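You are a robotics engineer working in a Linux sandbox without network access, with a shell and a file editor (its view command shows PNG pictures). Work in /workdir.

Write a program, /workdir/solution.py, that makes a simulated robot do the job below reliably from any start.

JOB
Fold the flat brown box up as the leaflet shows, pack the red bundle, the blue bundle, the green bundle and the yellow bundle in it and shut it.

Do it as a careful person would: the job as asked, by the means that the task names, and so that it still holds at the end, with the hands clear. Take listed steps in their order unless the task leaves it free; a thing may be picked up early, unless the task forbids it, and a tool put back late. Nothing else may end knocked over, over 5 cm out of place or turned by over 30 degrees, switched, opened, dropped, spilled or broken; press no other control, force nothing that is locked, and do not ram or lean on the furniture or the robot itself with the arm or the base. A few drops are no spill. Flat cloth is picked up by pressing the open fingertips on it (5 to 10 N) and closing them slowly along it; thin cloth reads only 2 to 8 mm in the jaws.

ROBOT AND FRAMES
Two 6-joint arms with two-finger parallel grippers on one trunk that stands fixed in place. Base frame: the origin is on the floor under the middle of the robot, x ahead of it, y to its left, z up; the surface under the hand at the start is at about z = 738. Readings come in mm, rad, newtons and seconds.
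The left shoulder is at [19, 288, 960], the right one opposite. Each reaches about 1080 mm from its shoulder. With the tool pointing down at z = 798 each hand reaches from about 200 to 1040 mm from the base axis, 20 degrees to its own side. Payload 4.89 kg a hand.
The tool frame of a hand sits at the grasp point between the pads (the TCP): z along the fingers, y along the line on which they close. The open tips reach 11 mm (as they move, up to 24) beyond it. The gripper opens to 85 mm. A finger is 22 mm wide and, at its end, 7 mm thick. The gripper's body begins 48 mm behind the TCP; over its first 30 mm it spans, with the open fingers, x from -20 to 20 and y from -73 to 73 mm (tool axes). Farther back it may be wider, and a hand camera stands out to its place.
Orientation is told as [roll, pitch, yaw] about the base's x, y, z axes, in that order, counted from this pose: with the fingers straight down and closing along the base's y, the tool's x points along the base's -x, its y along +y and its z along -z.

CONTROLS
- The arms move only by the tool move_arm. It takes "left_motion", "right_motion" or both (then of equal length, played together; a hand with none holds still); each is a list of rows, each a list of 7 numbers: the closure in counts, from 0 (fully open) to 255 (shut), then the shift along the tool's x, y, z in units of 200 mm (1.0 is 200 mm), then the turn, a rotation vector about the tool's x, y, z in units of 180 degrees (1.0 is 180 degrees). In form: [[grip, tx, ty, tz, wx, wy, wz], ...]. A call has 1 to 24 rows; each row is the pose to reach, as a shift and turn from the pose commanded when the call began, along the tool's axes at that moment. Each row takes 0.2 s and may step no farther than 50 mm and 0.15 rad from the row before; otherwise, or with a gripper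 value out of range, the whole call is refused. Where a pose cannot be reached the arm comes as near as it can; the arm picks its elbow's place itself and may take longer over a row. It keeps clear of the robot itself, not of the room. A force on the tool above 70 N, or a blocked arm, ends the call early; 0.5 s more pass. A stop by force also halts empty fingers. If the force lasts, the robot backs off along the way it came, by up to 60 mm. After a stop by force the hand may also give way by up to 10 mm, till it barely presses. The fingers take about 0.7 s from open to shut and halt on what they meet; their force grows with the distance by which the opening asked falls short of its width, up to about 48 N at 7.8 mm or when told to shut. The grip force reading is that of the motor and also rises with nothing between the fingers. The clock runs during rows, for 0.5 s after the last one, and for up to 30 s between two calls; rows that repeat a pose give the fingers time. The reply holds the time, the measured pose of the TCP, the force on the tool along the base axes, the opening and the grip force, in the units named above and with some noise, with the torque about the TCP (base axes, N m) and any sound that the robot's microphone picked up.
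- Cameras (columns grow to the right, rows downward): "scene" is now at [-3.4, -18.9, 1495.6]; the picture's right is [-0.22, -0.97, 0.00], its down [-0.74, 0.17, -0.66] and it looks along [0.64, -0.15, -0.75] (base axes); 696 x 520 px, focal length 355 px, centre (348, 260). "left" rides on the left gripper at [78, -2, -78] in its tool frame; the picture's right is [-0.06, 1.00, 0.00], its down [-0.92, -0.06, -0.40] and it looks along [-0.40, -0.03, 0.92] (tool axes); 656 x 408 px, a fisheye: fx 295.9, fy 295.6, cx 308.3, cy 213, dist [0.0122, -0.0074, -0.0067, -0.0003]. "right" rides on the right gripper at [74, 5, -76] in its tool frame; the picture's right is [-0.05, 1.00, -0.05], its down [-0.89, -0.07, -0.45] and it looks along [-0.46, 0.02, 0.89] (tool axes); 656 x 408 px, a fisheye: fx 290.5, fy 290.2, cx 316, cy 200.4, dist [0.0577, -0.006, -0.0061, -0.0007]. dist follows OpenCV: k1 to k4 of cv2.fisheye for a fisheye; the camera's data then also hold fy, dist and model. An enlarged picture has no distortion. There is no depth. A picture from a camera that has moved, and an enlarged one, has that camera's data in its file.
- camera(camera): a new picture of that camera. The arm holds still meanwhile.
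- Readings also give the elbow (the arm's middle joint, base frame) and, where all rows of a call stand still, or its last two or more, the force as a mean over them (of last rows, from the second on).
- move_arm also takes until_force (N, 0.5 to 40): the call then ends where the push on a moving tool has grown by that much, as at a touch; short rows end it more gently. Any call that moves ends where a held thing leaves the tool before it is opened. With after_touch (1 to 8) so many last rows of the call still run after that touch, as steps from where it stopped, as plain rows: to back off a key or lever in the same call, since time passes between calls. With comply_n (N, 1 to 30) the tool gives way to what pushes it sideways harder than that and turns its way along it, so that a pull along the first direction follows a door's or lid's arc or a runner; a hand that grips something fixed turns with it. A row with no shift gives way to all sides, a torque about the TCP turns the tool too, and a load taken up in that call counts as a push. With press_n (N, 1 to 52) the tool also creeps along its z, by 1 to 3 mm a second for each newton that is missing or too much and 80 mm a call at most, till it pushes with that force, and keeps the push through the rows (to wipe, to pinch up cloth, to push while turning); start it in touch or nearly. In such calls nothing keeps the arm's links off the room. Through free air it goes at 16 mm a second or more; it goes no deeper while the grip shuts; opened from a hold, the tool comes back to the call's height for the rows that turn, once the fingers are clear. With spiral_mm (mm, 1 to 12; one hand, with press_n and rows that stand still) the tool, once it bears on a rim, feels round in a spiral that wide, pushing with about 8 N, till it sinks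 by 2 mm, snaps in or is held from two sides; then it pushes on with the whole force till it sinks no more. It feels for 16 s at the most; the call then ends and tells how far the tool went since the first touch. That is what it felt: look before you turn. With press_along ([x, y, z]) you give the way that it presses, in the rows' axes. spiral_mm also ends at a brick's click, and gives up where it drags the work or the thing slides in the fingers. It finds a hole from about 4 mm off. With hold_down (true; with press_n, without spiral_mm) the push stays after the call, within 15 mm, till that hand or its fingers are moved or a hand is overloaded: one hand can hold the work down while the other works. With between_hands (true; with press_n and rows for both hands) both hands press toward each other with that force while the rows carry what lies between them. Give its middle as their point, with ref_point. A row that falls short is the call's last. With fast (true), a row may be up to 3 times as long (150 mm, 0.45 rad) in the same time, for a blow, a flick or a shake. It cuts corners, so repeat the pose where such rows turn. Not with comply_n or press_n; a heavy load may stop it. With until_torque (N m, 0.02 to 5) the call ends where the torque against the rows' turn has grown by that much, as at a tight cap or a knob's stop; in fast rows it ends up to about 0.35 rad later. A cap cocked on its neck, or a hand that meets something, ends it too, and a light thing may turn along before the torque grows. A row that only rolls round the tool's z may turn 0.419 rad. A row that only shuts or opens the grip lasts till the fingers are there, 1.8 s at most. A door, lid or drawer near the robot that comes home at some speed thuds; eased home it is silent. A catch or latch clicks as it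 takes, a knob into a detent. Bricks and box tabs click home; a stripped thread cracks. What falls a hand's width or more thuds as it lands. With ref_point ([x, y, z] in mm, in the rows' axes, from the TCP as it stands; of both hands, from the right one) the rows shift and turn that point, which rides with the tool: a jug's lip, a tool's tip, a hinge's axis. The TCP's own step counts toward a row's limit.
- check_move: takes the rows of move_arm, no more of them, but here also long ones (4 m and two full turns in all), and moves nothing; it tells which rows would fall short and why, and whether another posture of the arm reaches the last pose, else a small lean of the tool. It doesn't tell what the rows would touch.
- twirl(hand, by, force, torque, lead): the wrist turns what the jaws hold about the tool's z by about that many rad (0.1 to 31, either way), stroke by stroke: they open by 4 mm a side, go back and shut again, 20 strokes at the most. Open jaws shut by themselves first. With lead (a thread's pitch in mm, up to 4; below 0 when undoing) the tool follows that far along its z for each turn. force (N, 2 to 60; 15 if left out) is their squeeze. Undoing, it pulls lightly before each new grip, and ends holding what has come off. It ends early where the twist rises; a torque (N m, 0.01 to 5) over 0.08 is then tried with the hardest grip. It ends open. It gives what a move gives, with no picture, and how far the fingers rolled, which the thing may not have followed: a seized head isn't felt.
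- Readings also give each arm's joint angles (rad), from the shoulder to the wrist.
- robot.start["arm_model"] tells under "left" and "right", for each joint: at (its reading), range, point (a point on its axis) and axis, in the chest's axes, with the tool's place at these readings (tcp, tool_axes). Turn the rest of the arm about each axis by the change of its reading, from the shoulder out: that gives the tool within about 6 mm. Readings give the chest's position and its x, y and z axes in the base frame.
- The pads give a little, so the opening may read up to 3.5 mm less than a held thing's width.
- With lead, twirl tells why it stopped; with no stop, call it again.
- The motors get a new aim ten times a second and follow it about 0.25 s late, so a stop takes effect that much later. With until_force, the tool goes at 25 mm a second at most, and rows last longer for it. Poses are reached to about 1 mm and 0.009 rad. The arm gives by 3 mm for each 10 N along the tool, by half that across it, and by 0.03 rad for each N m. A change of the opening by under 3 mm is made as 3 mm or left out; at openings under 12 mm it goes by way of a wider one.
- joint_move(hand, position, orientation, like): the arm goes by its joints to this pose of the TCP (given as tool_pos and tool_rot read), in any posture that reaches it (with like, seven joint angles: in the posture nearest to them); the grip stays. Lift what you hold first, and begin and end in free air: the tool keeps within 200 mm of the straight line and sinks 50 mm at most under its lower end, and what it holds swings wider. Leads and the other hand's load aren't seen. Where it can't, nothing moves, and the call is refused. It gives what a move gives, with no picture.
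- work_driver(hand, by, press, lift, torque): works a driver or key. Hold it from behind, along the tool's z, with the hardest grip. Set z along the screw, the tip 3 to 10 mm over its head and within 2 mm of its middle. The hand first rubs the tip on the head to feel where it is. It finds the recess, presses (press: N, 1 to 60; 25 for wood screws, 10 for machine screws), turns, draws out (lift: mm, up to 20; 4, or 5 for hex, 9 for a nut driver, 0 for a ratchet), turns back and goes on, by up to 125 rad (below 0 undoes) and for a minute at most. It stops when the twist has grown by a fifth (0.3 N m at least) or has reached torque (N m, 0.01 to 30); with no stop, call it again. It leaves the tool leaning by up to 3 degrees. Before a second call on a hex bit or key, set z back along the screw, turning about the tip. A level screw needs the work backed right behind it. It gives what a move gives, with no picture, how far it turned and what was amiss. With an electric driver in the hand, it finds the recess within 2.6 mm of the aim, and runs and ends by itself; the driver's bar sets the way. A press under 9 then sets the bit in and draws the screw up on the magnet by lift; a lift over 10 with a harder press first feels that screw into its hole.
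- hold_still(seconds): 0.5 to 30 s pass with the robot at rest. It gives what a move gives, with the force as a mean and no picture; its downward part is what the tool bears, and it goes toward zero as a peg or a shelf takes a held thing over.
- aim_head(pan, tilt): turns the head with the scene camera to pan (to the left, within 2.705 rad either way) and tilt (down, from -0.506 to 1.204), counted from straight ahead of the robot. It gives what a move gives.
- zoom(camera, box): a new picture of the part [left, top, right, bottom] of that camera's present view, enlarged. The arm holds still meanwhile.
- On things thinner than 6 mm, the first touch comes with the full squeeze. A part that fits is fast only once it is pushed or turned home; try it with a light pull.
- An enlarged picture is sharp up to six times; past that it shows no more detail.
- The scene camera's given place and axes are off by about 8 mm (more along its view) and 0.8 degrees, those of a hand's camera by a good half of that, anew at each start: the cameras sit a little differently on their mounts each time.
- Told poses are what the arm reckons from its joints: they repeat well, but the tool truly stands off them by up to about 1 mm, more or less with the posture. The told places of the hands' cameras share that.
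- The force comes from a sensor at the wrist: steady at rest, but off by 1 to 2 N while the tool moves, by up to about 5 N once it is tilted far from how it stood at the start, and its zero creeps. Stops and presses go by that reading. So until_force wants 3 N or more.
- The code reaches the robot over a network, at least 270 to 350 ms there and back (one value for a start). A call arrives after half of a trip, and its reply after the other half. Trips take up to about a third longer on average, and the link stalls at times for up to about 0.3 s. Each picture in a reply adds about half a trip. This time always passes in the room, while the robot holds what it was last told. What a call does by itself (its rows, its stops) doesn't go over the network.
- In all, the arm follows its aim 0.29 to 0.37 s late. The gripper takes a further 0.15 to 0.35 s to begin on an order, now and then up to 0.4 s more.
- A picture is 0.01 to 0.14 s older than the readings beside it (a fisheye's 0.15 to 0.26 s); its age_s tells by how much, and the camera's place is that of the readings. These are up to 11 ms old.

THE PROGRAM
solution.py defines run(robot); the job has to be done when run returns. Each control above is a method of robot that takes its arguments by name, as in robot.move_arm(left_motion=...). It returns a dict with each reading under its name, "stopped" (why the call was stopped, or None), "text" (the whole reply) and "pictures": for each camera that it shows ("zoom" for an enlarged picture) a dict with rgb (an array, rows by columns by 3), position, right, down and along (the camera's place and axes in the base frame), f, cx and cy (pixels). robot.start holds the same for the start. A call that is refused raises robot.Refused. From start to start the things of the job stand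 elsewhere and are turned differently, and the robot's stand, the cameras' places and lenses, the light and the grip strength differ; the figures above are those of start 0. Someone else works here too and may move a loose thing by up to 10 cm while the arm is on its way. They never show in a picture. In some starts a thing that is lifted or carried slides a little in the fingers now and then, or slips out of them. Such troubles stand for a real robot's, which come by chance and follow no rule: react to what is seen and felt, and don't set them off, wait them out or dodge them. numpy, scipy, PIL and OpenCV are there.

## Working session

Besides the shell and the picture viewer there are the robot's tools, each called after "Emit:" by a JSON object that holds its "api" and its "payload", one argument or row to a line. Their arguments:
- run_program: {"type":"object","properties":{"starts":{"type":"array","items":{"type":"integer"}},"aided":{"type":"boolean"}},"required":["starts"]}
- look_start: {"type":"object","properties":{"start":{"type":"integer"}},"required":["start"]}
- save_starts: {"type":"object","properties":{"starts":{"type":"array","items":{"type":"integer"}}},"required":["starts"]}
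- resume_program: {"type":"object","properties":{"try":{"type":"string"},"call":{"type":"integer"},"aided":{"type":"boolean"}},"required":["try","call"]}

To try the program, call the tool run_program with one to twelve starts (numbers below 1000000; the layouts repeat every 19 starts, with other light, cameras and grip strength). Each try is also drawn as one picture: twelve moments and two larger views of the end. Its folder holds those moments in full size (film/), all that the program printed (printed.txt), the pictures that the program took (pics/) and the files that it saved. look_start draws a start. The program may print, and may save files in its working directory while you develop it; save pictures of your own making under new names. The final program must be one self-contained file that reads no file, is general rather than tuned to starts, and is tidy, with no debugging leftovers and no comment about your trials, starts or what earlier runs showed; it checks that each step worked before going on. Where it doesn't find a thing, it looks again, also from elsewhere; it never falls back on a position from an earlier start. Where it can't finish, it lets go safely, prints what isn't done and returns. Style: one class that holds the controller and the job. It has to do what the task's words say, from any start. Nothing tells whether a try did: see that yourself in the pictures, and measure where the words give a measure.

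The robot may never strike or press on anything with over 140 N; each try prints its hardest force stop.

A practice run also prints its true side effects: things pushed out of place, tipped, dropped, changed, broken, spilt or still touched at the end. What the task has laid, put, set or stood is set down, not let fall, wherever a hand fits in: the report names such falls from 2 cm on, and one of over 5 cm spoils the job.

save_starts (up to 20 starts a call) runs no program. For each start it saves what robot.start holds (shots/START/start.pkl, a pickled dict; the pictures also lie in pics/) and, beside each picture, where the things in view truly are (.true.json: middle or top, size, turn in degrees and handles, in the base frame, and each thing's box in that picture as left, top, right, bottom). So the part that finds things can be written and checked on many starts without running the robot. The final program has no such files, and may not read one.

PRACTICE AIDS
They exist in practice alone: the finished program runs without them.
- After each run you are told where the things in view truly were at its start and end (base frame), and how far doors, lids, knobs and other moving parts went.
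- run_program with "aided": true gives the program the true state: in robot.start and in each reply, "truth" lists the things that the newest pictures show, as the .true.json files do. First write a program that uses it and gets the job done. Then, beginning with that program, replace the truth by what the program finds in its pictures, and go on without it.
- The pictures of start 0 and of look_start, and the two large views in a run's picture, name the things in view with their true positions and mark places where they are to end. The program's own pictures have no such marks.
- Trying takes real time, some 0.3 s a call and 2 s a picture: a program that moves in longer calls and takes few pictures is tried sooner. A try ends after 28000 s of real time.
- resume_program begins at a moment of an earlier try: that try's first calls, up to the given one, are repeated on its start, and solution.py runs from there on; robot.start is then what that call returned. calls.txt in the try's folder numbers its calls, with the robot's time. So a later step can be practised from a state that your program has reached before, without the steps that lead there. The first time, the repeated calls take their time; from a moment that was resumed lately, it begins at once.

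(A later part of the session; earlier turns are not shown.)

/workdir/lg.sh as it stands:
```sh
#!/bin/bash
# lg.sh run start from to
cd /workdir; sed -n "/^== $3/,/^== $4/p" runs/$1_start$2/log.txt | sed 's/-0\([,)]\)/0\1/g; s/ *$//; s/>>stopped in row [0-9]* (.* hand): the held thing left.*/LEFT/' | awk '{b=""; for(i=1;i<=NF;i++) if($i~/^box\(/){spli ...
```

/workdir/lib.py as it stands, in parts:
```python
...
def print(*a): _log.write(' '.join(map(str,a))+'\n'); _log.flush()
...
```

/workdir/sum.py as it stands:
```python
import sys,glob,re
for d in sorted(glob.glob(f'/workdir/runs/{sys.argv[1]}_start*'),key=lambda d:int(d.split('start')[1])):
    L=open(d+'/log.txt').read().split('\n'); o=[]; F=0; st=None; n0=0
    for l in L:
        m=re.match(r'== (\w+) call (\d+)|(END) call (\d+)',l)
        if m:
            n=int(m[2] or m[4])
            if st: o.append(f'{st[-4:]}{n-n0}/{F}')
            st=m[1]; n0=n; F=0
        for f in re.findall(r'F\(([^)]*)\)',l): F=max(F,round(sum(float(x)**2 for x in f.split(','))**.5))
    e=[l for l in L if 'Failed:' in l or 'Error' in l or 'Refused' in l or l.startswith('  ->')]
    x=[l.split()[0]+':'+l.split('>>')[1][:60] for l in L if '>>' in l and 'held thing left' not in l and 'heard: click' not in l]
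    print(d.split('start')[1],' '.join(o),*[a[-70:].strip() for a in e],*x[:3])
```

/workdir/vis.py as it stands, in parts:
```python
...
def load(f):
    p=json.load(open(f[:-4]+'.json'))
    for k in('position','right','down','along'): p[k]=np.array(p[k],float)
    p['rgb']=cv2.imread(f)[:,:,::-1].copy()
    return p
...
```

Emit:
{"api": "run_program", "payload": {
  "starts": [49,51,53,54,57,64,60,62],
  "aided": true
}}

```text
start 49: the program ran to its end; ended at 747 s after 287 calls; force stops 0; side effects: none; picture: runs/062_start49/film.png
truly, at the start (base frame, mm): flat brown box middle [609.0, -252.0, 748.0], turned -18.0 degrees; red bundle middle [701.0, -728.0, 759.0], turned -3.0 degrees; flat brown box inside top [609.0, -250.0, 749.0], turned -18.0 degrees; blue bundle middle [574.0, -540.0, 759.0], turned -161.0 degrees; green bundle middle [522.0, -603.0, 759.0], turned 64.0 degrees; yellow bundle middle [495.0, -679.0, 759.0], turned -146.0 degrees; flat brown box left lid wing middle [570.0, -24.0, 748.0], turned to 0.0 degrees (shut 90.0, open 0.0); flat brown box left back ear middle [529.0, -117.0, 748.0], turned to 0.0 degrees (shut 90.0, open 0.0); flat brown box lid middle [672.0, -60.0, 748.0], turned to 0.0 degrees (shut 90.0, open 0.0); flat brown box back wall middle [641.0, -153.0, 748.0], turned to -0.0 degrees (shut 90.0, open 0.0); flat brown box lid flap middle [701.0, 29.0, 748.0], turned to 0.0 degrees (shut 90.0, open 0.0); flat brown box left side middle [497.0, -215.0, 748.0], turned to 0.0 degrees (shut 90.0, open 0.0); flat brown box right lid wing middle [776.0, -91.0, 748.0], turned to 0.0 degrees (shut 90.0, open 0.0); flat brown box right back ear middle [753.0, -191.0, 748.0], turned to 0.0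 degrees (shut 90.0, open 0.0); flat brown box inner wall middle [561.0, -396.0, 748.0], turned to 0.0 degrees (shut 90.0, open 0.0); flat brown box wall top middle [569.0, -373.0, 748.0], turned to -0.0 degrees (shut 90.0, open 0.0)
truly, at the end (base frame, mm): flat brown box middle [546.0, -156.0, 748.0], turned -10.0 degrees; red bundle middle [609.0, -164.0, 762.0], turned -9.0 degrees; flat brown box inside top [546.0, -154.0, 749.0], turned -10.0 degrees; blue bundle middle [580.0, -158.0, 762.0], turned 171.0 degrees; green bundle middle [535.0, -151.0, 762.0], turned -10.0 degrees; yellow bundle middle [489.0, -144.0, 762.0], turned 170.0 degrees; flat brown box back wall middle [560.0, -76.0, 769.0], turned to 89.9 degrees (shut 90.0, open 0.0); flat brown box right back ear middle [630.0, -91.0, 769.0], turned to 89.5 degrees (shut 90.0, open 0.0); flat brown box left back ear middle [488.0, -67.0, 769.0], turned to 90.1 degrees (shut 90.0, open 0.0); flat brown box lid middle [547.0, -151.0, 787.0], turned to 92.6 degrees (shut 90.0, open 0.0); flat brown box right lid wing middle [636.0, -168.0, 771.0], turned to 95.4 degrees (shut 90.0, open 0.0); flat brown box left lid wing middle [457.0, -138.0, 771.0], turned to 93.6 degrees (shut 90.0, open 0.0); flat brown box right side middle [641.0, -172.0, 769.0], turned to 89.4 degrees (shut 90.0, open 0.0); flat brown box left side middle [451.0, -140.0, 769.0], turned to 89.6 degrees (shut 90.0, open 0.0); flat brown box wall top middle [533.0, -233.0, 791.0], turned to 87.0 degrees (shut 90.0, open 0.0); flat brown box inner wall middle [533.0, -230.0, 770.0], turned to 92.1 degrees (shut 90.0, open 0.0)
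truly, parts that move: flat brown box left lid wing turns from 90 (shut) to 0 (open) degrees: 0 at the start, 0 to 164.6 on the way, 93.6 at the end; flat brown box left back ear turns from 90 (shut) to 0 (open) degrees: 0 at the start, -35.3 to 154.6 on the way, 90.1 at the end; flat brown box lid turns from 90 (shut) to 0 (open) degrees: 0 at the start, -0.6 to 92.6 on the way, 92.6 at the end; flat brown box back wall turns from 90 (shut) to 0 (open) degrees: -0 at the start, -0 to 90.6 on the way, 89.9 at the end; flat brown box lid flap turns from 90 (shut) to 0 (open) degrees: 0 at the start, -26.5 to 101.5 on the way, 87.4 at the end; flat brown box left side turns from 90 (shut) to 0 (open) degrees: 0 at the start, -0.4 to 148.2 on the way, 89.6 at the end; flat brown box right lid wing turns from 90 (shut) to 0 (open) degrees: 0 at the start, 0 to 160.8 on the way, 95.4 at the end; flat brown box right back ear turns from 90 (shut) to 0 (open) degrees: 0 at the start, -26.9 to 156.2 on the way, 89.5 at the end

start 51: the program ran to its end; ended at 727 s after 277 calls; force stops 0; side effects: none; picture: runs/062_start51/film.png
truly, at the start (base frame, mm): flat brown box middle [611.0, 20.0, 740.0], turned -13.0 degrees; red bundle middle [754.0, -376.0, 751.0], turned -93.0 degrees; flat brown box inside top [611.0, 22.0, 741.0], turned -13.0 degrees; blue bundle middle [598.0, -324.0, 751.0], turned -25.0 degrees; green bundle middle [722.0, -270.0, 751.0], turned -86.0 degrees; yellow bundle middle [532.0, -413.0, 751.0], turned 7.0 degrees; flat brown box back wall middle [635.0, 120.0, 740.0], turned to -0.0 degrees (shut 90.0, open 0.0); flat brown box left side middle [496.0, 47.0, 740.0], turned to 0.0 degrees (shut 90.0, open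 0.0); flat brown box left back ear middle [520.0, 147.0, 740.0], turned to 0.0 degrees (shut 90.0, open 0.0); flat brown box front wall middle [587.0, -81.0, 740.0], turned to -0.0 degrees (shut 90.0, open 0.0); flat brown box right side middle [726.0, -7.0, 740.0], turned to 0.0 degrees (shut 90.0, open 0.0); flat brown box right back ear middle [749.0, 93.0, 740.0], turned to 0.0 degrees (shut 90.0, open 0.0); flat brown box lid middle [658.0, 216.0, 740.0], turned to 0.0 degrees (shut 90.0, open 0.0); flat brown box wall top middle [582.0, -105.0, 740.0], turned to -0.0 degrees (shut 90.0, open 0.0); flat brown box left front ear middle [472.0, -55.0, 740.0], turned to -0.0 degrees (shut 90.0, open 0.0); flat brown box left lid wing middle [553.0, 243.0, 740.0], turned to 0.0 degrees (shut 90.0, open 0.0)
truly, at the end (base frame, mm): flat brown box middle [533.0, 14.0, 740.0], turned -5.0 degrees; red bundle middle [597.0, 11.0, 754.0], turned 175.0 degrees; flat brown box inside top [533.0, 15.0, 741.0], turned -5.0 degrees; blue bundle middle [565.0, 14.0, 754.0], turned -4.0 degrees; green bundle middle [521.0, 19.0, 754.0], turned 175.0 degrees; yellow bundle middle [475.0, 23.0, 754.0], turned -5.0 degrees; flat brown box back wall middle [540.0, 96.0, 762.0], turned to 87.6 degrees (shut 90.0, open 0.0); flat brown box right back ear middle [611.0, 86.0, 762.0], turned to 89.4 degrees (shut 90.0, open 0.0); flat brown box left back ear middle [467.0, 98.0, 761.0], turned to 90.9 degrees (shut 90.0, open 0.0); flat brown box lid middle [533.0, 21.0, 780.0], turned to 94.9 degrees (shut 90.0, open 0.0); flat brown box right lid wing middle [623.0, 11.0, 763.0], turned to 97.8 degrees (shut 90.0, open 0.0); flat brown box left lid wing middle [443.0, 26.0,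 763.0], turned to 93.7 degrees (shut 90.0, open 0.0); flat brown box right side middle [629.0, 5.0, 762.0], turned to 89.5 degrees (shut 90.0, open 0.0); flat brown box left side middle [436.0, 22.0, 762.0], turned to 89.7 degrees (shut 90.0, open 0.0); flat brown box lid flap middle [527.0, -56.0, 759.0], turned to 84.8 degrees (shut 90.0, open 0.0); flat brown box wall top middle [526.0, -65.0, 783.0], turned to 90.9 degrees (shut 90.0, open 0.0)
truly, parts that move: flat brown box back wall turns from 90 (shut) to 0 (open) degrees: -0 at the start, -0 to 90.6 on the way, 87.6 at the end; flat brown box left side turns from 90 (shut) to 0 (open) degrees: 0 at the start, -0.3 to 151 on the way, 89.7 at the end; flat brown box left back ear turns from 90 (shut) to 0 (open) degrees: 0 at the start, -46.4 to 153.5 on the way, 90.9 at the end; flat brown box front wall turns from 90 (shut) to 0 (open) degrees: -0 at the start, -0 to 90.6 on the way, 89.3 at the end; flat brown box right side turns from 90 (shut) to 0 (open) degrees: 0 at the start, 0 to 146.4 on the way, 89.5 at the end; flat brown box right back ear turns from 90 (shut) to 0 (open) degrees: 0 at the start, -27.9 to 154.4 on the way, 89.4 at the end; flat brown box lid turns from 90 (shut) to 0 (open) degrees: 0 at the start, -0.7 to 94.9 on the way, 94.9 at the end; flat brown box wall top turns from 90 (shut) to 0 (open) degrees: -0 at the start, -0 to 98 on the way, 90.9 at the end

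start 53: the program ran to its end; ended at 740 s after 276 calls; force stops 0; side effects: none; picture: runs/062_start53/film.png
truly, at the start (base frame, mm): flat brown box middle [629.0, -35.0, 736.0], turned 43.0 degrees; red bundle middle [545.0, -290.0, 748.0], turned -108.0 degrees; flat brown box inside top [627.0, -34.0, 738.0], turned 43.0 degrees; blue bundle middle [693.0, -315.0, 748.0], turned -60.0 degrees; green bundle middle [771.0, -444.0, 748.0], turned 146.0 degrees; yellow bundle middle [614.0, -430.0, 748.0], turned -121.0 degrees; flat brown box back wall middle [558.0, 40.0, 736.0], turned to -0.0 degrees (shut 90.0, open 0.0); flat brown box left back ear middle [472.0, -41.0, 736.0], turned to 0.0 degrees (shut 90.0, open 0.0); flat brown box lid middle [491.0, 112.0, 736.0], turned to -0.0 degrees (shut 90.0, open 0.0); flat brown box right back ear middle [644.0, 120.0, 736.0], turned to 0.0 degrees (shut 90.0, open 0.0); flat brown box left side middle [542.0, -116.0, 736.0], turned to 0.0 degrees (shut 90.0, open 0.0); flat brown box left lid wing middle [410.0, 39.0, 736.0], turned to 0.0 degrees (shut 90.0, open 0.0); flat brown box right side middle [715.0, 46.0, 736.0], turned to 0.0 degrees (shut 90.0, open 0.0); flat brown box right lid wing middle [568.0, 188.0, 736.0], turned to 0.0 degrees (shut 90.0, open 0.0); flat brown box front wall middle [699.0, -110.0, 736.0], turned to -0.0 degrees (shut 90.0, open 0.0); flat brown box lid flap middle [427.0, 180.0, 736.0], turned to 0.0 degrees (shut 90.0, open 0.0)
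truly, at the end (base frame, mm): flat brown box middle [553.0, -31.0, 736.0], turned -3.0 degrees; red bundle middle [620.0, -21.0, 751.0], turned 178.0 degrees; flat brown box inside top [553.0, -29.0, 738.0], turned -3.0 degrees; blue bundle middle [586.0, -27.0, 751.0], turned 178.0 degrees; green bundle middle [540.0, -26.0, 751.0], turned -3.0 degrees; yellow bundle middle [493.0, -23.0, 751.0], turned 177.0 degrees; flat brown box back wall middle [558.0, 51.0, 758.0], turned to 89.4 degrees (shut 90.0, open 0.0); flat brown box right back ear middle [630.0, 44.0, 758.0], turned to 89.5 degrees (shut 90.0, open 0.0); flat brown box left back ear middle [485.0, 51.0, 758.0], turned to 91.6 degrees (shut 90.0, open 0.0); flat brown box lid middle [553.0, -25.0, 776.0], turned to 93.1 degrees (shut 90.0, open 0.0); flat brown box right lid wing middle [643.0, -32.0, 759.0], turned to 96.4 degrees (shut 90.0, open 0.0); flat brown box left lid wing middle [463.0, -22.0, 759.0], turned to 94.1 degrees (shut 90.0, open 0.0); flat brown box right side middle [650.0, -36.0, 758.0], turned to 89.4 degrees (shut 90.0, open 0.0); flat brown box left side middle [457.0, -25.0, 758.0], turned to 89.9 degrees (shut 90.0, open 0.0); flat brown box lid flap middle [549.0, -101.0, 755.0], turned to 86.9 degrees (shut 90.0, open 0.0); flat brown box wall top middle [549.0, -109.0, 779.0], turned to 87.6 degrees (shut 90.0, open 0.0)
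truly, parts that move: flat brown box back wall turns from 90 (shut) to 0 (open) degrees: -0 at the start, -0 to 90.6 on the way, 89.4 at the end; flat brown box left back ear turns from 90 (shut) to 0 (open) degrees: 0 at the start, -43.6 to 154.7 on the way, 91.6 at the end; flat brown box lid turns from 90 (shut) to 0 (open) degrees: -0 at the start, -0.6 to 93.1 on the way, 93.1 at the end; flat brown box right back ear turns from 90 (shut) to 0 (open) degrees: 0 at the start, -26 to 153.9 on the way, 89.5 at the end; flat brown box left side turns from 90 (shut) to 0 (open) degrees: 0 at the start, -0.5 to 150.3 on the way, 89.9 at the end; flat brown box left lid wing turns from 90 (shut) to 0 (open) degrees: 0 at the start, -0.2 to 166.2 on the way, 94.1 at the end; flat brown box right side turns from 90 (shut) to 0 (open) degrees: 0 at the start, 0 to 145.4 on the way, 89.4 at the end; flat brown box right lid wing turns from 90 (shut) to 0 (open) degrees: 0 at the start, 0 to 162.4 on the way, 96.4 at the end

start 54: the program ran to its end; ended at 763 s after 281 calls; force stops 0; side effects: none; picture: runs/062_start54/film.png
truly, at the start (base frame, mm): flat brown box middle [581.0, 6.0, 750.0], turned 11.0 degrees; red bundle middle [664.0, -305.0, 762.0], turned 133.0 degrees; flat brown box inside top [581.0, 8.0, 752.0], turned 11.0 degrees; blue bundle middle [697.0, -191.0, 763.0], turned 176.0 degrees; green bundle middle [429.0, -200.0, 762.0], turned 10.0 degrees; yellow bundle middle [532.0, -356.0, 762.0], turned -21.0 degrees; flat brown box back wall middle [562.0, 108.0, 750.0], turned to -0.0 degrees (shut 90.0, open 0.0); flat brown box left back ear middle [446.0, 86.0, 750.0], turned to 0.0 degrees (shut 90.0,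 open 0.0); flat brown box lid middle [544.0, 204.0, 750.0], turned to -0.0 degrees (shut 90.0, open 0.0); flat brown box left side middle [465.0, -15.0, 750.0], turned to -0.0 degrees (shut 90.0, open 0.0); flat brown box right back ear middle [678.0, 129.0, 750.0], turned to 0.0 degrees (shut 90.0, open 0.0); flat brown box right side middle [697.0, 28.0, 750.0], turned to 0.0 degrees (shut 90.0, open 0.0); flat brown box left lid wing middle [437.0, 187.0, 750.0], turned to 0.0 degrees (shut 90.0, open 0.0); flat brown box right lid wing middle [650.0, 227.0, 750.0], turned to 0.0 degrees (shut 90.0, open 0.0); flat brown box front wall middle [600.0, -95.0, 750.0], turned to -0.0 degrees (shut 90.0, open 0.0); flat brown box wall top middle [605.0, -119.0, 750.0], turned to -0.0 degrees (shut 90.0, open 0.0)
truly, at the end (base frame, mm): flat brown box middle [527.0, 49.0, 750.0], turned 0.0 degrees; red bundle middle [594.0, 52.0, 765.0], turned 0.0 degrees; flat brown box inside top [527.0, 51.0, 752.0], turned 0.0 degrees; blue bundle middle [560.0, 53.0, 765.0], turned -179.0 degrees; green bundle middle [516.0, 54.0, 765.0], turned 0.0 degrees; yellow bundle middle [471.0, 52.0, 765.0], turned 180.0 degrees; flat brown box back wall middle [528.0, 132.0, 772.0], turned to 87.2 degrees (shut 90.0, open 0.0); flat brown box right back ear middle [600.0, 127.0, 772.0], turned to 89.3 degrees (shut 90.0, open 0.0); flat brown box left back ear middle [456.0, 128.0, 772.0], turned to 89.3 degrees (shut 90.0, open 0.0); flat brown box lid middle [528.0, 56.0, 790.0], turned to 95.2 degrees (shut 90.0, open 0.0); flat brown box right lid wing middle [617.0, 54.0, 774.0], turned to 97.1 degrees (shut 90.0, open 0.0); flat brown box left lid wing middle [436.0, 54.0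, 774.0], turned to 93.3 degrees (shut 90.0, open 0.0); flat brown box right side middle [624.0, 49.0, 772.0], turned to 89.6 degrees (shut 90.0, open 0.0); flat brown box left side middle [431.0, 50.0, 772.0], turned to 89.9 degrees (shut 90.0, open 0.0); flat brown box lid flap middle [527.0, -21.0, 770.0], turned to 84.3 degrees (shut 90.0, open 0.0); flat brown box wall top middle [527.0, -29.0, 794.0], turned to 85.8 degrees (shut 90.0, open 0.0)
truly, parts that move: flat brown box back wall turns from 90 (shut) to 0 (open) degrees: -0 at the start, -0 to 90.6 on the way, 87.2 at the end; flat brown box left back ear turns from 90 (shut) to 0 (open) degrees: 0 at the start, -47.7 to 154.2 on the way, 89.3 at the end; flat brown box lid turns from 90 (shut) to 0 (open) degrees: -0 at the start, -0.6 to 95.2 on the way, 95.2 at the end; flat brown box left side turns from 90 (shut) to 0 (open) degrees: -0 at the start, -1 to 151.3 on the way, 89.9 at the end; flat brown box right back ear turns from 90 (shut) to 0 (open) degrees: 0 at the start, -27.9 to 153.9 on the way, 89.3 at the end; flat brown box right side turns from 90 (shut) to 0 (open) degrees: 0 at the start, 0 to 146.5 on the way, 89.6 at the end; flat brown box left lid wing turns from 90 (shut) to 0 (open) degrees: 0 at the start, 0 to 164.9 on the way, 93.3 at the end; flat brown box right lid wing turns from 90 (shut) to 0 (open) degrees: 0 at the start, 0 to 164.1 on the way, 97.1 at the end

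start 57: the program ran to its end; ended at 770 s after 301 calls; force stops 0; side effects: none; picture: runs/062_start57/film.png
truly, at the start (base frame, mm): flat brown box middle [481.0, 111.0, 740.0], turned 9.0 degrees; red bundle middle [639.0, -168.0, 751.0], turned -31.0 degrees; flat brown box inside top [481.0, 112.0, 741.0], turned 9.0 degrees; blue bundle middle [487.0, -483.0, 751.0], turned 57.0 degrees; green bundle middle [707.0, -208.0, 751.0], turned 173.0 degrees; yellow bundle middle [696.0, -357.0, 751.0], turned 179.0 degrees; flat brown box right side middle [598.0, 129.0, 740.0], turned to 0.0 degrees (shut 90.0, open 0.0); flat brown box right back ear middle [582.0, 230.0, 740.0], turned to 0.0 degrees (shut 90.0, open 0.0); flat brown box back wall middle [465.0, 213.0, 740.0], turned to -0.0 degrees (shut 90.0, open 0.0); leaflet middle [783.0, 136.0, 871.0], turned -97.0 degrees; flat brown box right front ear middle [613.0, 25.0, 740.0], turned to -0.0 degrees (shut 90.0, open 0.0); flat brown box front wall middle [497.0, 9.0, 740.0], turned to -0.0 degrees (shut 90.0, open 0.0); flat brown box wall top middle [500.0, -16.0, 740.0], turned to -0.0 degrees (shut 90.0, open 0.0); flat brown box right lid wing middle [557.0, 329.0, 740.0], turned to 0.0 degrees (shut 90.0, open 0.0); flat brown box lid middle [450.0, 310.0, 740.0], turned to 0.0 degrees (shut 90.0, open 0.0); flat brown box left side middle [364.0, 93.0, 740.0], turned to 0.0 degrees (shut 90.0, open 0.0)
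truly, at the end (base frame, mm): flat brown box middle [512.0, 69.0, 740.0], turned -1.0 degrees; red bundle middle [577.0, 71.0, 754.0], turned 179.0 degrees; flat brown box inside top [512.0, 71.0, 741.0], turned -1.0 degrees; blue bundle middle [546.0, 73.0, 754.0], turned 0.0 degrees; green bundle middle [502.0, 74.0, 754.0], turned 179.0 degrees; yellow bundle middle [455.0, 72.0, 754.0], turned 179.0 degrees; flat brown box back wall middle [514.0, 151.0, 761.0], turned to 88.9 degrees (shut 90.0, open 0.0); flat brown box right back ear middle [586.0, 147.0, 761.0], turned to 89.4 degrees (shut 90.0, open 0.0); flat brown box left back ear middle [441.0, 148.0, 761.0], turned to 91.2 degrees (shut 90.0, open 0.0); flat brown box lid middle [513.0, 75.0, 779.0], turned to 93.6 degrees (shut 90.0, open 0.0); flat brown box right lid wing middle [603.0, 72.0, 763.0], turned to 95.4 degrees (shut 90.0, open 0.0); flat brown box left lid wing middle [422.0, 74.0, 763.0], turned to 94.1 degrees (shut 90.0, open 0.0); flat brown box right side middle [609.0, 68.0, 761.0], turned to 89.4 degrees (shut 90.0, open 0.0); flat brown box left side middle [416.0, 71.0, 761.0], turned to 90.0 degrees (shut 90.0, open 0.0); flat brown box lid flap middle [511.0, -2.0, 759.0], turned to 86.3 degrees (shut 90.0, open 0.0); flat brown box wall top middle [511.0, -9.0, 783.0], turned to 86.1 degrees (shut 90.0, open 0.0)
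truly, parts that move: flat brown box right side turns from 90 (shut) to 0 (open) degrees: 0 at the start, 0 to 146.2 on the way, 89.4 at the end; flat brown box right back ear turns from 90 (shut) to 0 (open) degrees: 0 at the start, -27.9 to 155.2 on the way, 89.4 at the end; flat brown box back wall turns from 90 (shut) to 0 (open) degrees: -0 at the start, -0.1 to 90.7 on the way, 88.9 at the end; flat brown box right front ear turns from 90 (shut) to 0 (open) degrees: -0 at the start, -27.9 to 153.7 on the way, 89.5 at the end; flat brown box front wall turns from 90 (shut) to 0 (open) degrees: -0 at the start, -0 to 90.2 on the way, 89.3 at the end; flat brown box wall top turns from 90 (shut) to 0 (open) degrees: -0 at the start, -0 to 98.1 on the way, 86.1 at the end; flat brown box right lid wing turns from 90 (shut) to 0 (open) degrees: 0 at the start, 0 to 160.8 on the way, 95.4 at the end; flat brown box lid turns from 90 (shut) to 0 (open) degrees: 0 at the start, -0.7 to 93.6 on the way, 93.6 at the end

start 64: the program ran to its end; ended at 765 s after 281 calls; force stops 0; side effects: none; picture: runs/062_start64/film.png
truly, at the start (base frame, mm): flat brown box middle [548.0, 67.0, 749.0], turned -4.0 degrees; red bundle middle [432.0, -320.0, 760.0], turned 47.0 degrees; flat brown box inside top [548.0, 69.0, 750.0], turned -4.0 degrees; blue bundle middle [548.0, -304.0, 760.0], turned -43.0 degrees; green bundle middle [635.0, -316.0, 760.0], turned -85.0 degrees; yellow bundle middle [490.0, -174.0, 760.0], turned -134.0 degrees; flat brown box back wall middle [556.0, 170.0, 749.0], turned to -0.0 degrees (shut 90.0, open 0.0); flat brown box right side middle [666.0, 58.0, 749.0], turned to 0.0 degrees (shut 90.0, open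 0.0); flat brown box front wall middle [540.0, -36.0, 749.0], turned to -0.0 degrees (shut 90.0, open 0.0); flat brown box left side middle [430.0, 76.0, 749.0], turned to 0.0 degrees (shut 90.0, open 0.0); flat brown box right back ear middle [673.0, 160.0, 749.0], turned to 0.0 degrees (shut 90.0, open 0.0); flat brown box wall top middle [538.0, -61.0, 749.0], turned to -0.0 degrees (shut 90.0, open 0.0); flat brown box left back ear middle [438.0, 178.0, 749.0], turned to 0.0 degrees (shut 90.0, open 0.0); flat brown box right front ear middle [658.0, -47.0, 749.0], turned to -0.0 degrees (shut 90.0, open 0.0); flat brown box inner wall middle [537.0, -85.0, 749.0], turned to 0.0 degrees (shut 90.0, open 0.0); flat brown box left front ear middle [422.0, -29.0, 749.0], turned to -0.0 degrees (shut 90.0, open 0.0)
truly, at the end (base frame, mm): flat brown box middle [494.0, 80.0, 749.0], turned -2.0 degrees; red bundle middle [560.0, 80.0, 763.0], turned -1.0 degrees; flat brown box inside top [494.0, 81.0, 750.0], turned -2.0 degrees; blue bundle middle [527.0, 81.0, 763.0], turned 179.0 degrees; green bundle middle [482.0, 83.0, 763.0], turned 178.0 degrees; yellow bundle middle [435.0, 83.0, 763.0], turned 178.0 degrees; flat brown box back wall middle [497.0, 162.0, 770.0], turned to 87.5 degrees (shut 90.0, open 0.0); flat brown box right back ear middle [569.0, 156.0, 770.0], turned to 89.3 degrees (shut 90.0, open 0.0); flat brown box left back ear middle [424.0, 160.0, 770.0], turned to 89.7 degrees (shut 90.0, open 0.0); flat brown box lid middle [495.0, 86.0, 788.0], turned to 95.0 degrees (shut 90.0, open 0.0); flat brown box right lid wing middle [585.0, 82.0, 772.0], turned to 96.3 degrees (shut 90.0, open 0.0); flat brown box left lid wing middle [404.0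, 87.0, 772.0], turned to 93.5 degrees (shut 90.0, open 0.0); flat brown box right side middle [591.0, 77.0, 770.0], turned to 89.6 degrees (shut 90.0, open 0.0); flat brown box left side middle [398.0, 82.0, 770.0], turned to 89.9 degrees (shut 90.0, open 0.0); flat brown box lid flap middle [492.0, 9.0, 768.0], turned to 84.6 degrees (shut 90.0, open 0.0); flat brown box wall top middle [492.0, 1.0, 792.0], turned to 89.3 degrees (shut 90.0, open 0.0)
truly, parts that move: flat brown box back wall turns from 90 (shut) to 0 (open) degrees: -0 at the start, -0 to 90.6 on the way, 87.5 at the end; flat brown box right side turns from 90 (shut) to 0 (open) degrees: 0 at the start, 0 to 146.4 on the way, 89.6 at the end; flat brown box front wall turns from 90 (shut) to 0 (open) degrees: -0 at the start, -0 to 90.7 on the way, 89.3 at the end; flat brown box left side turns from 90 (shut) to 0 (open) degrees: 0 at the start, -0.3 to 150.2 on the way, 89.9 at the end; flat brown box right back ear turns from 90 (shut) to 0 (open) degrees: 0 at the start, -27.9 to 154.5 on the way, 89.3 at the end; flat brown box wall top turns from 90 (shut) to 0 (open) degrees: -0 at the start, -0 to 98 on the way, 89.3 at the end; flat brown box left back ear turns from 90 (shut) to 0 (open) degrees: 0 at the start, -43.3 to 154.2 on the way, 89.7 at the end; flat brown box right front ear turns from 90 (shut) to 0 (open) degrees: -0 at the start, -27.9 to 153.1 on the way, 89.5 at the end

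start 60: the program ran to its end; ended at 748 s after 281 calls; force stops 0; side effects: none; picture: runs/062_start60/film.png
truly, at the start (base frame, mm): flat brown box middle [614.0, -146.0, 747.0], turned -26.0 degrees; red bundle middle [651.0, -430.0, 759.0], turned 64.0 degrees; flat brown box inside top [615.0, -145.0, 748.0], turned -26.0 degrees; blue bundle middle [597.0, -596.0, 759.0], turned 118.0 degrees; green bundle middle [459.0, -579.0, 759.0], turned -62.0 degrees; yellow bundle middle [514.0, -368.0, 759.0], turned 22.0 degrees; flat brown box left side middle [508.0, -94.0, 747.0], turned to 0.0 degrees (shut 90.0, open 0.0); flat brown box left back ear middle [553.0, -2.0, 747.0], turned to 0.0 degrees (shut 90.0, open 0.0); flat brown box back wall middle [659.0, -53.0, 747.0], turned to -0.0 degrees (shut 90.0, open 0.0); flat brown box left front ear middle [462.0, -189.0, 747.0], turned to -0.0 degrees (shut 90.0, open 0.0); flat brown box front wall middle [569.0, -239.0, 747.0], turned to -0.0 degrees (shut 90.0, open 0.0); flat brown box left lid wing middle [606.0, 85.0, 747.0], turned to 0.0 degrees (shut 90.0, open 0.0); flat brown box wall top middle [558.0, -261.0, 747.0], turned to -0.0 degrees (shut 90.0, open 0.0); flat brown box lid middle [702.0, 35.0, 747.0], turned to 0.0 degrees (shut 90.0, open 0.0); flat brown box right side middle [720.0, -198.0, 747.0], turned to 0.0 degrees (shut 90.0, open 0.0); flat brown box inner wall middle [547.0, -283.0, 747.0], turned to 0.0 degrees (shut 90.0, open 0.0)
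truly, at the end (base frame, mm): flat brown box middle [556.0, -93.0, 747.0], turned -17.0 degrees; red bundle middle [623.0, -99.0, 762.0], turned -16.0 degrees; flat brown box inside top [556.0, -91.0, 748.0], turned -17.0 degrees; blue bundle middle [593.0, -91.0, 762.0], turned -17.0 degrees; green bundle middle [549.0, -77.0, 762.0], turned 163.0 degrees; yellow bundle middle [505.0, -62.0, 762.0], turned -17.0 degrees; flat brown box back wall middle [580.0, -14.0, 768.0], turned to 87.3 degrees (shut 90.0, open 0.0); flat brown box left back ear middle [510.0, 4.0, 768.0], turned to 89.5 degrees (shut 90.0, open 0.0); flat brown box right back ear middle [648.0, -39.0, 768.0], turned to 89.3 degrees (shut 90.0, open 0.0); flat brown box lid middle [558.0, -86.0, 786.0], turned to 95.2 degrees (shut 90.0, open 0.0); flat brown box left lid wing middle [470.0, -61.0, 770.0], turned to 92.6 degrees (shut 90.0, open 0.0); flat brown box right lid wing middle [643.0, -115.0, 770.0], turned to 96.7 degrees (shut 90.0, open 0.0); flat brown box left side middle [463.0, -64.0, 768.0], turned to 90.0 degrees (shut 90.0, open 0.0); flat brown box right side middle [648.0, -121.0, 768.0], turned to 89.7 degrees (shut 90.0, open 0.0); flat brown box wall top middle [532.0, -168.0, 789.0], turned to 94.1 degrees (shut 90.0, open 0.0); flat brown box lid flap middle [535.0, -160.0, 766.0], turned to 84.3 degrees (shut 90.0, open 0.0)
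truly, parts that move: flat brown box left side turns from 90 (shut) to 0 (open) degrees: 0 at the start, -0.9 to 152.2 on the way, 90 at the end; flat brown box left back ear turns from 90 (shut) to 0 (open) degrees: 0 at the start, -50.7 to 153.6 on the way, 89.5 at the end; flat brown box back wall turns from 90 (shut) to 0 (open) degrees: -0 at the start, -0 to 90.6 on the way, 87.3 at the end; flat brown box left front ear turns from 90 (shut) to 0 (open) degrees: -0 at the start, -50.7 to 153.8 on the way, 89.6 at the end; flat brown box front wall turns from 90 (shut) to 0 (open) degrees: -0 at the start, -0 to 90.3 on the way, 89.3 at the end; flat brown box left lid wing turns from 90 (shut) to 0 (open) degrees: 0 at the start, 0 to 166.7 on the way, 92.6 at the end; flat brown box wall top turns from 90 (shut) to 0 (open) degrees: -0 at the start, -0 to 98.5 on the way, 94.1 at the end; flat brown box lid turns from 90 (shut) to 0 (open) degrees: 0 at the start, -0.7 to 95.2 on the way, 95.2 at the end

start 62: the program ran to its end; ended at 707 s after 276 calls; force stops 0; side effects: none; picture: runs/062_start62/film.png
truly, at the start (base frame, mm): flat brown box middle [625.0, 21.0, 732.0], turned 8.0 degrees; red bundle middle [653.0, -384.0, 742.0], turned 166.0 degrees; flat brown box inside top [625.0, 23.0, 733.0], turned 8.0 degrees; blue bundle middle [521.0, -325.0, 742.0], turned 164.0 degrees; green bundle middle [636.0, -217.0, 742.0], turned -110.0 degrees; yellow bundle middle [752.0, -313.0, 742.0], turned -8.0 degrees; flat brown box left back ear middle [494.0, 106.0, 732.0], turned to 0.0 degrees (shut 90.0, open 0.0); flat brown box back wall middle [610.0, 123.0, 732.0], turned to -0.0 degrees (shut 90.0, open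 0.0); flat brown box left side middle [508.0, 5.0, 732.0], turned to 0.0 degrees (shut 90.0, open 0.0); flat brown box left lid wing middle [489.0, 208.0, 732.0], turned to 0.0 degrees (shut 90.0, open 0.0); flat brown box lid middle [597.0, 221.0, 732.0], turned to 0.0 degrees (shut 90.0, open 0.0); flat brown box right back ear middle [727.0, 139.0, 732.0], turned to 0.0 degrees (shut 90.0, open 0.0); flat brown box right lid wing middle [704.0, 238.0, 732.0], turned to 0.0 degrees (shut 90.0, open 0.0); flat brown box right side middle [742.0, 38.0, 732.0], turned to 0.0 degrees (shut 90.0, open 0.0); flat brown box lid flap middle [584.0, 313.0, 732.0], turned to 0.0 degrees (shut 90.0, open 0.0); flat brown box front wall middle [639.0, -81.0, 732.0], turned to -0.0 degrees (shut 90.0, open 0.0)
truly, at the end (base frame, mm): flat brown box middle [570.0, 30.0, 732.0], turned -3.0 degrees; red bundle middle [636.0, 29.0, 745.0], turned 178.0 degrees; flat brown box inside top [570.0, 32.0, 733.0], turned -3.0 degrees; blue bundle middle [603.0, 29.0, 745.0], turned 178.0 degrees; green bundle middle [559.0, 33.0, 745.0], turned 177.0 degrees; yellow bundle middle [511.0, 36.0, 745.0], turned -3.0 degrees; flat brown box back wall middle [574.0, 112.0, 753.0], turned to 88.2 degrees (shut 90.0, open 0.0); flat brown box right back ear middle [646.0, 105.0, 753.0], turned to 89.4 degrees (shut 90.0, open 0.0); flat brown box left back ear middle [501.0, 112.0, 753.0], turned to 90.0 degrees (shut 90.0, open 0.0); flat brown box lid middle [570.0, 37.0, 771.0], turned to 94.3 degrees (shut 90.0, open 0.0); flat brown box right lid wing middle [660.0, 30.0, 755.0], turned to 95.8 degrees (shut 90.0, open 0.0); flat brown box left lid wing middle [479.0, 39.0, 755.0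], turned to 93.8 degrees (shut 90.0, open 0.0); flat brown box right side middle [666.0, 26.0, 753.0], turned to 89.5 degrees (shut 90.0, open 0.0); flat brown box left side middle [473.0, 35.0, 753.0], turned to 89.8 degrees (shut 90.0, open 0.0); flat brown box lid flap middle [566.0, -40.0, 751.0], turned to 85.4 degrees (shut 90.0, open 0.0); flat brown box wall top middle [566.0, -48.0, 775.0], turned to 87.9 degrees (shut 90.0, open 0.0)
truly, parts that move: flat brown box left back ear turns from 90 (shut) to 0 (open) degrees: 0 at the start, -44.2 to 153.9 on the way, 90 at the end; flat brown box back wall turns from 90 (shut) to 0 (open) degrees: -0 at the start, -0 to 90.6 on the way, 88.2 at the end; flat brown box left side turns from 90 (shut) to 0 (open) degrees: 0 at the start, -0.2 to 150.4 on the way, 89.8 at the end; flat brown box left lid wing turns from 90 (shut) to 0 (open) degrees: 0 at the start, 0 to 165.5 on the way, 93.8 at the end; flat brown box lid turns from 90 (shut) to 0 (open) degrees: 0 at the start, -0.6 to 94.3 on the way, 94.3 at the end; flat brown box right back ear turns from 90 (shut) to 0 (open) degrees: 0 at the start, -26 to 153.9 on the way, 89.4 at the end; flat brown box right lid wing turns from 90 (shut) to 0 (open) degrees: 0 at the start, 0 to 161.6 on the way, 95.8 at the end; flat brown box right side turns from 90 (shut) to 0 (open) degrees: 0 at the start, 0 to 145.3 on the way, 89.5 at the end
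```

```bash
cd /workdir && cp -r src tmp/src_062 && python3 sum.py 062; ls runs/062_start57/film
```

```text
49 eady27/7 ides36/52 ears36/51 ront43/22 back12/3 ings38/50 _lid14/25 pack66/3 shut15/19
51 eady27/9 ides35/52 ears36/53 ront36/22 back11/5 ings37/53 _lid14/27 pack66/2 shut15/21
53 eady28/8 ides34/53 ears36/54 ront34/24 back11/7 ings38/53 _lid14/25 pack66/2 shut15/22
54 eady28/11 ides38/51 ears36/50 ront34/23 back12/5 ings38/50 _lid14/24 pack66/2 shut15/20
57 eady27/4 ides35/53 ears36/51 ront42/25 back13/3 ings38/52 _lid14/25 pack81/2 shut15/21
60 eady27/9 ides35/51 ears36/52 ront38/28 back12/6 ings37/52 _lid15/26 pack66/2 shut15/25
62 eady27/10 ides34/52 ears36/53 ront35/22 back12/3 ings37/52 _lid14/25 pack66/2 shut15/20
64 eady27/9 ides37/53 ears36/52 ront34/20 back13/4 ings38/50 _lid15/26 pack66/2 shut15/18
00_0s.png
01_25s.png
02_69s.png
03_92s.png
04_143s.png
05_179s.png
06_255s.png
07_322s.png
08_452s.png
09_558s.png
10_727s.png
11_770s.png
```

View /workdir/runs/062_start57/film.png

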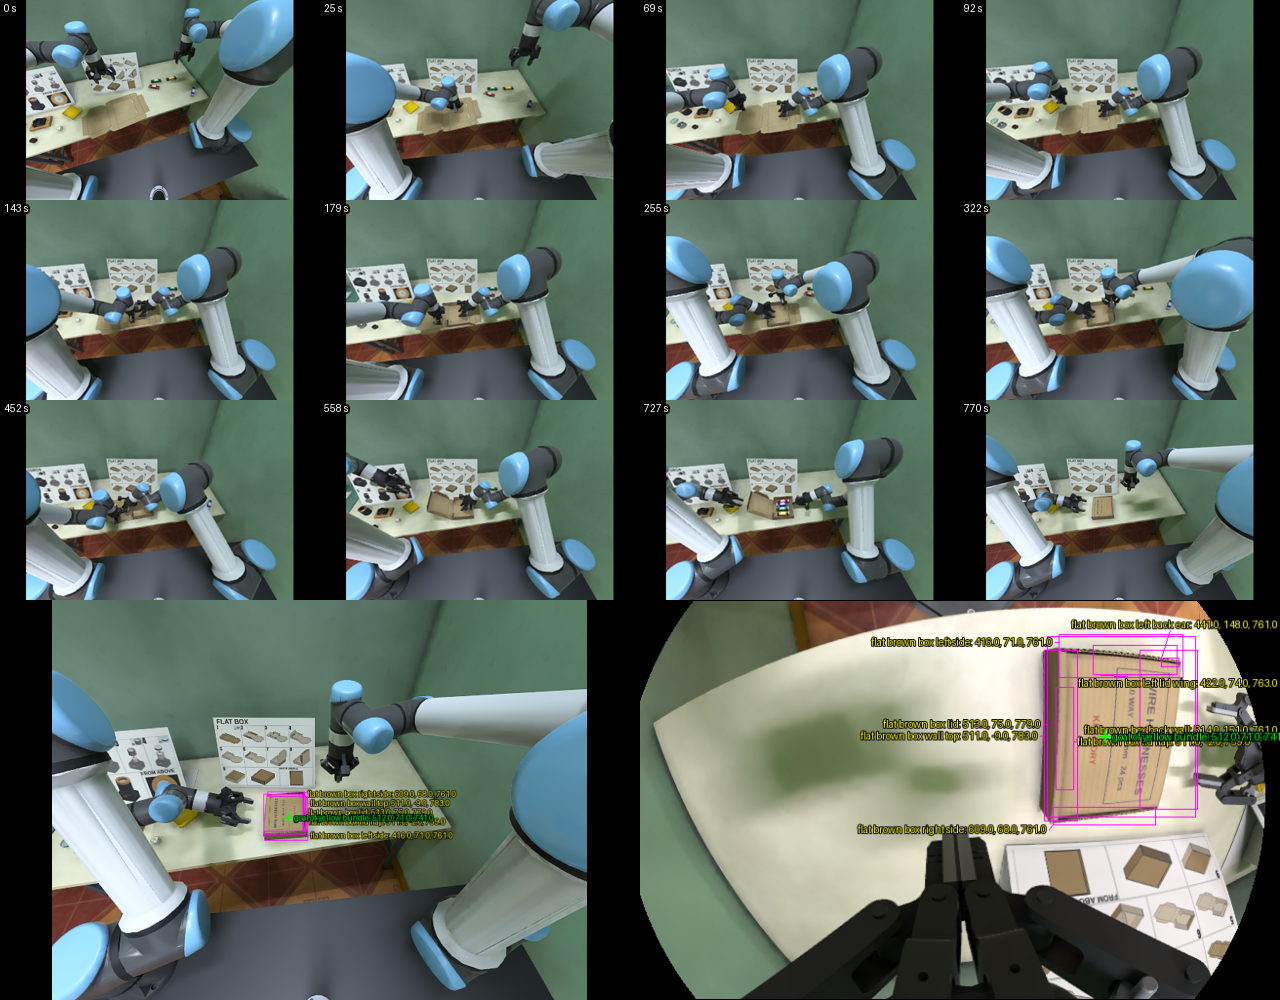

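```bash
cd /workdir && for n in 49 60; do ./lg.sh 062 $n shut END 200; done; for d in runs/062_start*; do grep -h "heard" $d/log.txt | sed -E 's/^ ([0-9]+).*>>/\1 /' | tr '\n' ';'; echo; done; grep -h -i "leaflet" shots/0/pics/*.true.json | head -3 | cut -c1-600; python3 - <<'EOF'
import json,glob
for f in glob.glob('/workdir/shots/0/pics/*scene.true.json'):
    d=json.load(open(f)); d=d if isinstance(d,list) else d.get('things',d)
    for t in d:
        if 'leaflet' in t['name'] or t['name'].endswith('box lid') or 'goal' in t['name']: print(t)
EOF
```

```text
== shut call 272 t 695.8
273 l(1,284,116)F(0,0,1)w40 r(0,-75,60)F(2,2,-2)w0 
274 r(0,-75,48)F(-2,3,17)w0 
275 l(-1,218,75)F(0,0,1)w40 
276 l(1,-9,96)F(0,1,2)w40 lid=64 bw=91 box(-0.4,1.2,-0.2)+0.2
277 r(1,-74,46)F(-3,-6,18)w0 lid=71 flap=87 bw=84 
278 l(1,-14,91)F(-1,3,9)w40 r(0,-74,46)F(-3,-3,17)w0 flap=96 bw=87 
279 l(1,-19,80)F(0,2,4)w40 r(1,-74,47)F(-3,-1,15)w0 flap=102 lid=76 bw=89 
280 l(2,-23,70)F(0,2,4)w40 r(1,-75,47)F(1,1,15)w0 flap=94 lid=82 
281 r(1,-76,48)F(-1,3,16)w0 
282 l(1,-27,50)F(0,2,10)w40 lid=92 flap=88 
283 l(1,-27,50)F(-1,2,10)w40 
284 l(1,-27,108)F(0,-1,1)w40 r(0,-126,115)F(1,3,-3)w0 
285 l(0,130,60)F(0,-1,1)w85 r(0,-200,200)F(0,1,-1)w0 
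286 l(0,130,60)F(0,-1,1)w85 r(0,-199,200)F(0,1,-1)w0 
END call 287 t 746.1 {'fs': 90, 'fbe': 90, 'ffe': 90, 'ns': 90, 'nbe': 92, 'nfe': 91, 'iw': 93, 'top': 86, 'fw': 89, 'flap': 88, 'lid': 92, 'bw': 89, 'nwing': 95, 'fwing': 96}
== shut call 266 t 695.2
267 l(0,284,117)F(0,-1,4)w40 r(-1,-75,60)F(0,-1,2)w0 box(-2.7,-1.3,0.5)-1.5
268 r(1,-75,50)F(-3,-1,25)w0 
269 l(0,219,75)F(1,-1,5)w40 
270 l(0,-9,98)F(1,1,5)w40 lid=63 bw=91 
271 r(1,-74,46)F(-4,-11,21)w0 top=92 lid=70 flap=94 iw=86 bw=83 
272 l(1,-12,92)F(-1,6,16)w40 r(1,-74,46)F(-3,-7,21)w0 flap=96 bw=87 
273 l(1,-19,80)F(-1,3,9)w40 r(1,-74,46)F(-4,-4,19)w0 flap=108 top=94 lid=75 bw=90 
274 l(1,-22,72)F(-2,6,12)w40 r(1,-74,47)F(-3,-4,17)w0 lid=79 
275 r(1,-76,49)F(-2,-1,24)w0 flap=96 
276 l(0,-27,51)F(-4,1,15)w40 lid=92 flap=88 
277 l(0,-27,51)F(-1,1,15)w40 
278 l(1,-28,108)F(1,-1,4)w40 r(0,-125,114)F(0,0,1)w0 lid=95 flap=84 bw=87 
279 l(0,131,60)F(0,-2,5)w85 r(0,-200,201)F(0,0,0)w0 
280 l(0,131,60)F(0,-1,5)w85 r(0,-200,201)F(-1,-1,0)w0 
END call 281 t 747.0 {'fs': 90, 'fbe': 91, 'ffe': 90, 'ns': 90, 'nbe': 91, 'nfe': 88, 'iw': 86, 'top': 94, 'fw': 90, 'flap': 84, 'lid': 95, 'bw': 87, 'nwing': 93, 'fwing': 97}
141 heard: click, click;
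133 heard: click, click;
131 heard: click, click;
135 heard: click, click;
139 heard: click, click;
135 heard: click, click;
131 heard: click, click;
133 heard: click, click;
{"time_s": 0.0, "things": [{"name": "flat brown box", "centre": [481.0, 111.0, 740.0], "size": [193.0, 163.0, 3.0], "yaw": 9.0, "tilt": 0, "foot_top_z": [738.0, 741.0], "box": [191, -26, 396, 173]}, {"name": "red bundle", "centre": [639.0, -168.0, 751.0], "size": [27.0, 101.0, 26.0], "yaw": -31.0, "tilt": 0, "foot_top_z": [738.0, 764.0], "box": [78, 198, 145, 252]}, {"name": "flat brown box inside", "top": [481.0, 112.0, 741.0], "size": [166.0, 126.0], "yaw": 9.0}, {"name": "blue bundle", "centre": [487.0, -483.0, 751.0], "size": [27.0, 101.0, 26.0], "yaw": 57.0, "tilt": 0, "foot_top_z": [738.
{"time_s": 0.0, "things": [{"name": "flat brown box", "centre": [481.0, 111.0, 740.0], "size": [193.0, 163.0, 3.0], "yaw": 9.0, "tilt": 0, "foot_top_z": [738.0, 741.0], "box": [507, 28, 607, 171]}, {"name": "red bundle", "centre": [639.0, -168.0, 751.0], "size": [27.0, 101.0, 26.0], "yaw": -31.0, "tilt": 0, "foot_top_z": [738.0, 764.0], "box": [389, 180, 449, 225]}, {"name": "flat brown box inside", "top": [481.0, 112.0, 741.0], "size": [166.0, 126.0], "yaw": 9.0}, {"name": "blue bundle", "centre": [487.0, -483.0, 751.0], "size": [27.0, 101.0, 26.0], "yaw": 57.0, "tilt": 0, "foot_top_z": [738.
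{"time_s": 0.0, "things": [{"name": "flat brown box", "centre": [481.0, 111.0, 740.0], "size": [193.0, 163.0, 3.0], "yaw": 9.0, "tilt": 0, "foot_top_z": [738.0, 741.0], "box": [215, 289, 298, 377]}, {"name": "red bundle", "centre": [639.0, -168.0, 751.0], "size": [27.0, 101.0, 26.0], "yaw": -31.0, "tilt": 0, "foot_top_z": [738.0, 764.0], "box": [334, 249, 371, 268]}, {"name": "flat brown box inside", "top": [481.0, 112.0, 741.0], "size": [166.0, 126.0], "yaw": 9.0}, {"name": "blue bundle", "centre": [487.0, -483.0, 751.0], "size": [27.0, 101.0, 26.0], "yaw": 57.0, "tilt": 0, "foot_top_z": [738
{'name': 'leaflet', 'centre': [783.0, 136.0, 871.0], 'size': [420.0, 193.0, 265.0], 'yaw': -97.0, 'tilt': 0, 'foot_top_z': [738.0, 1004.0], 'box': [140, 149, 314, 273]}
```

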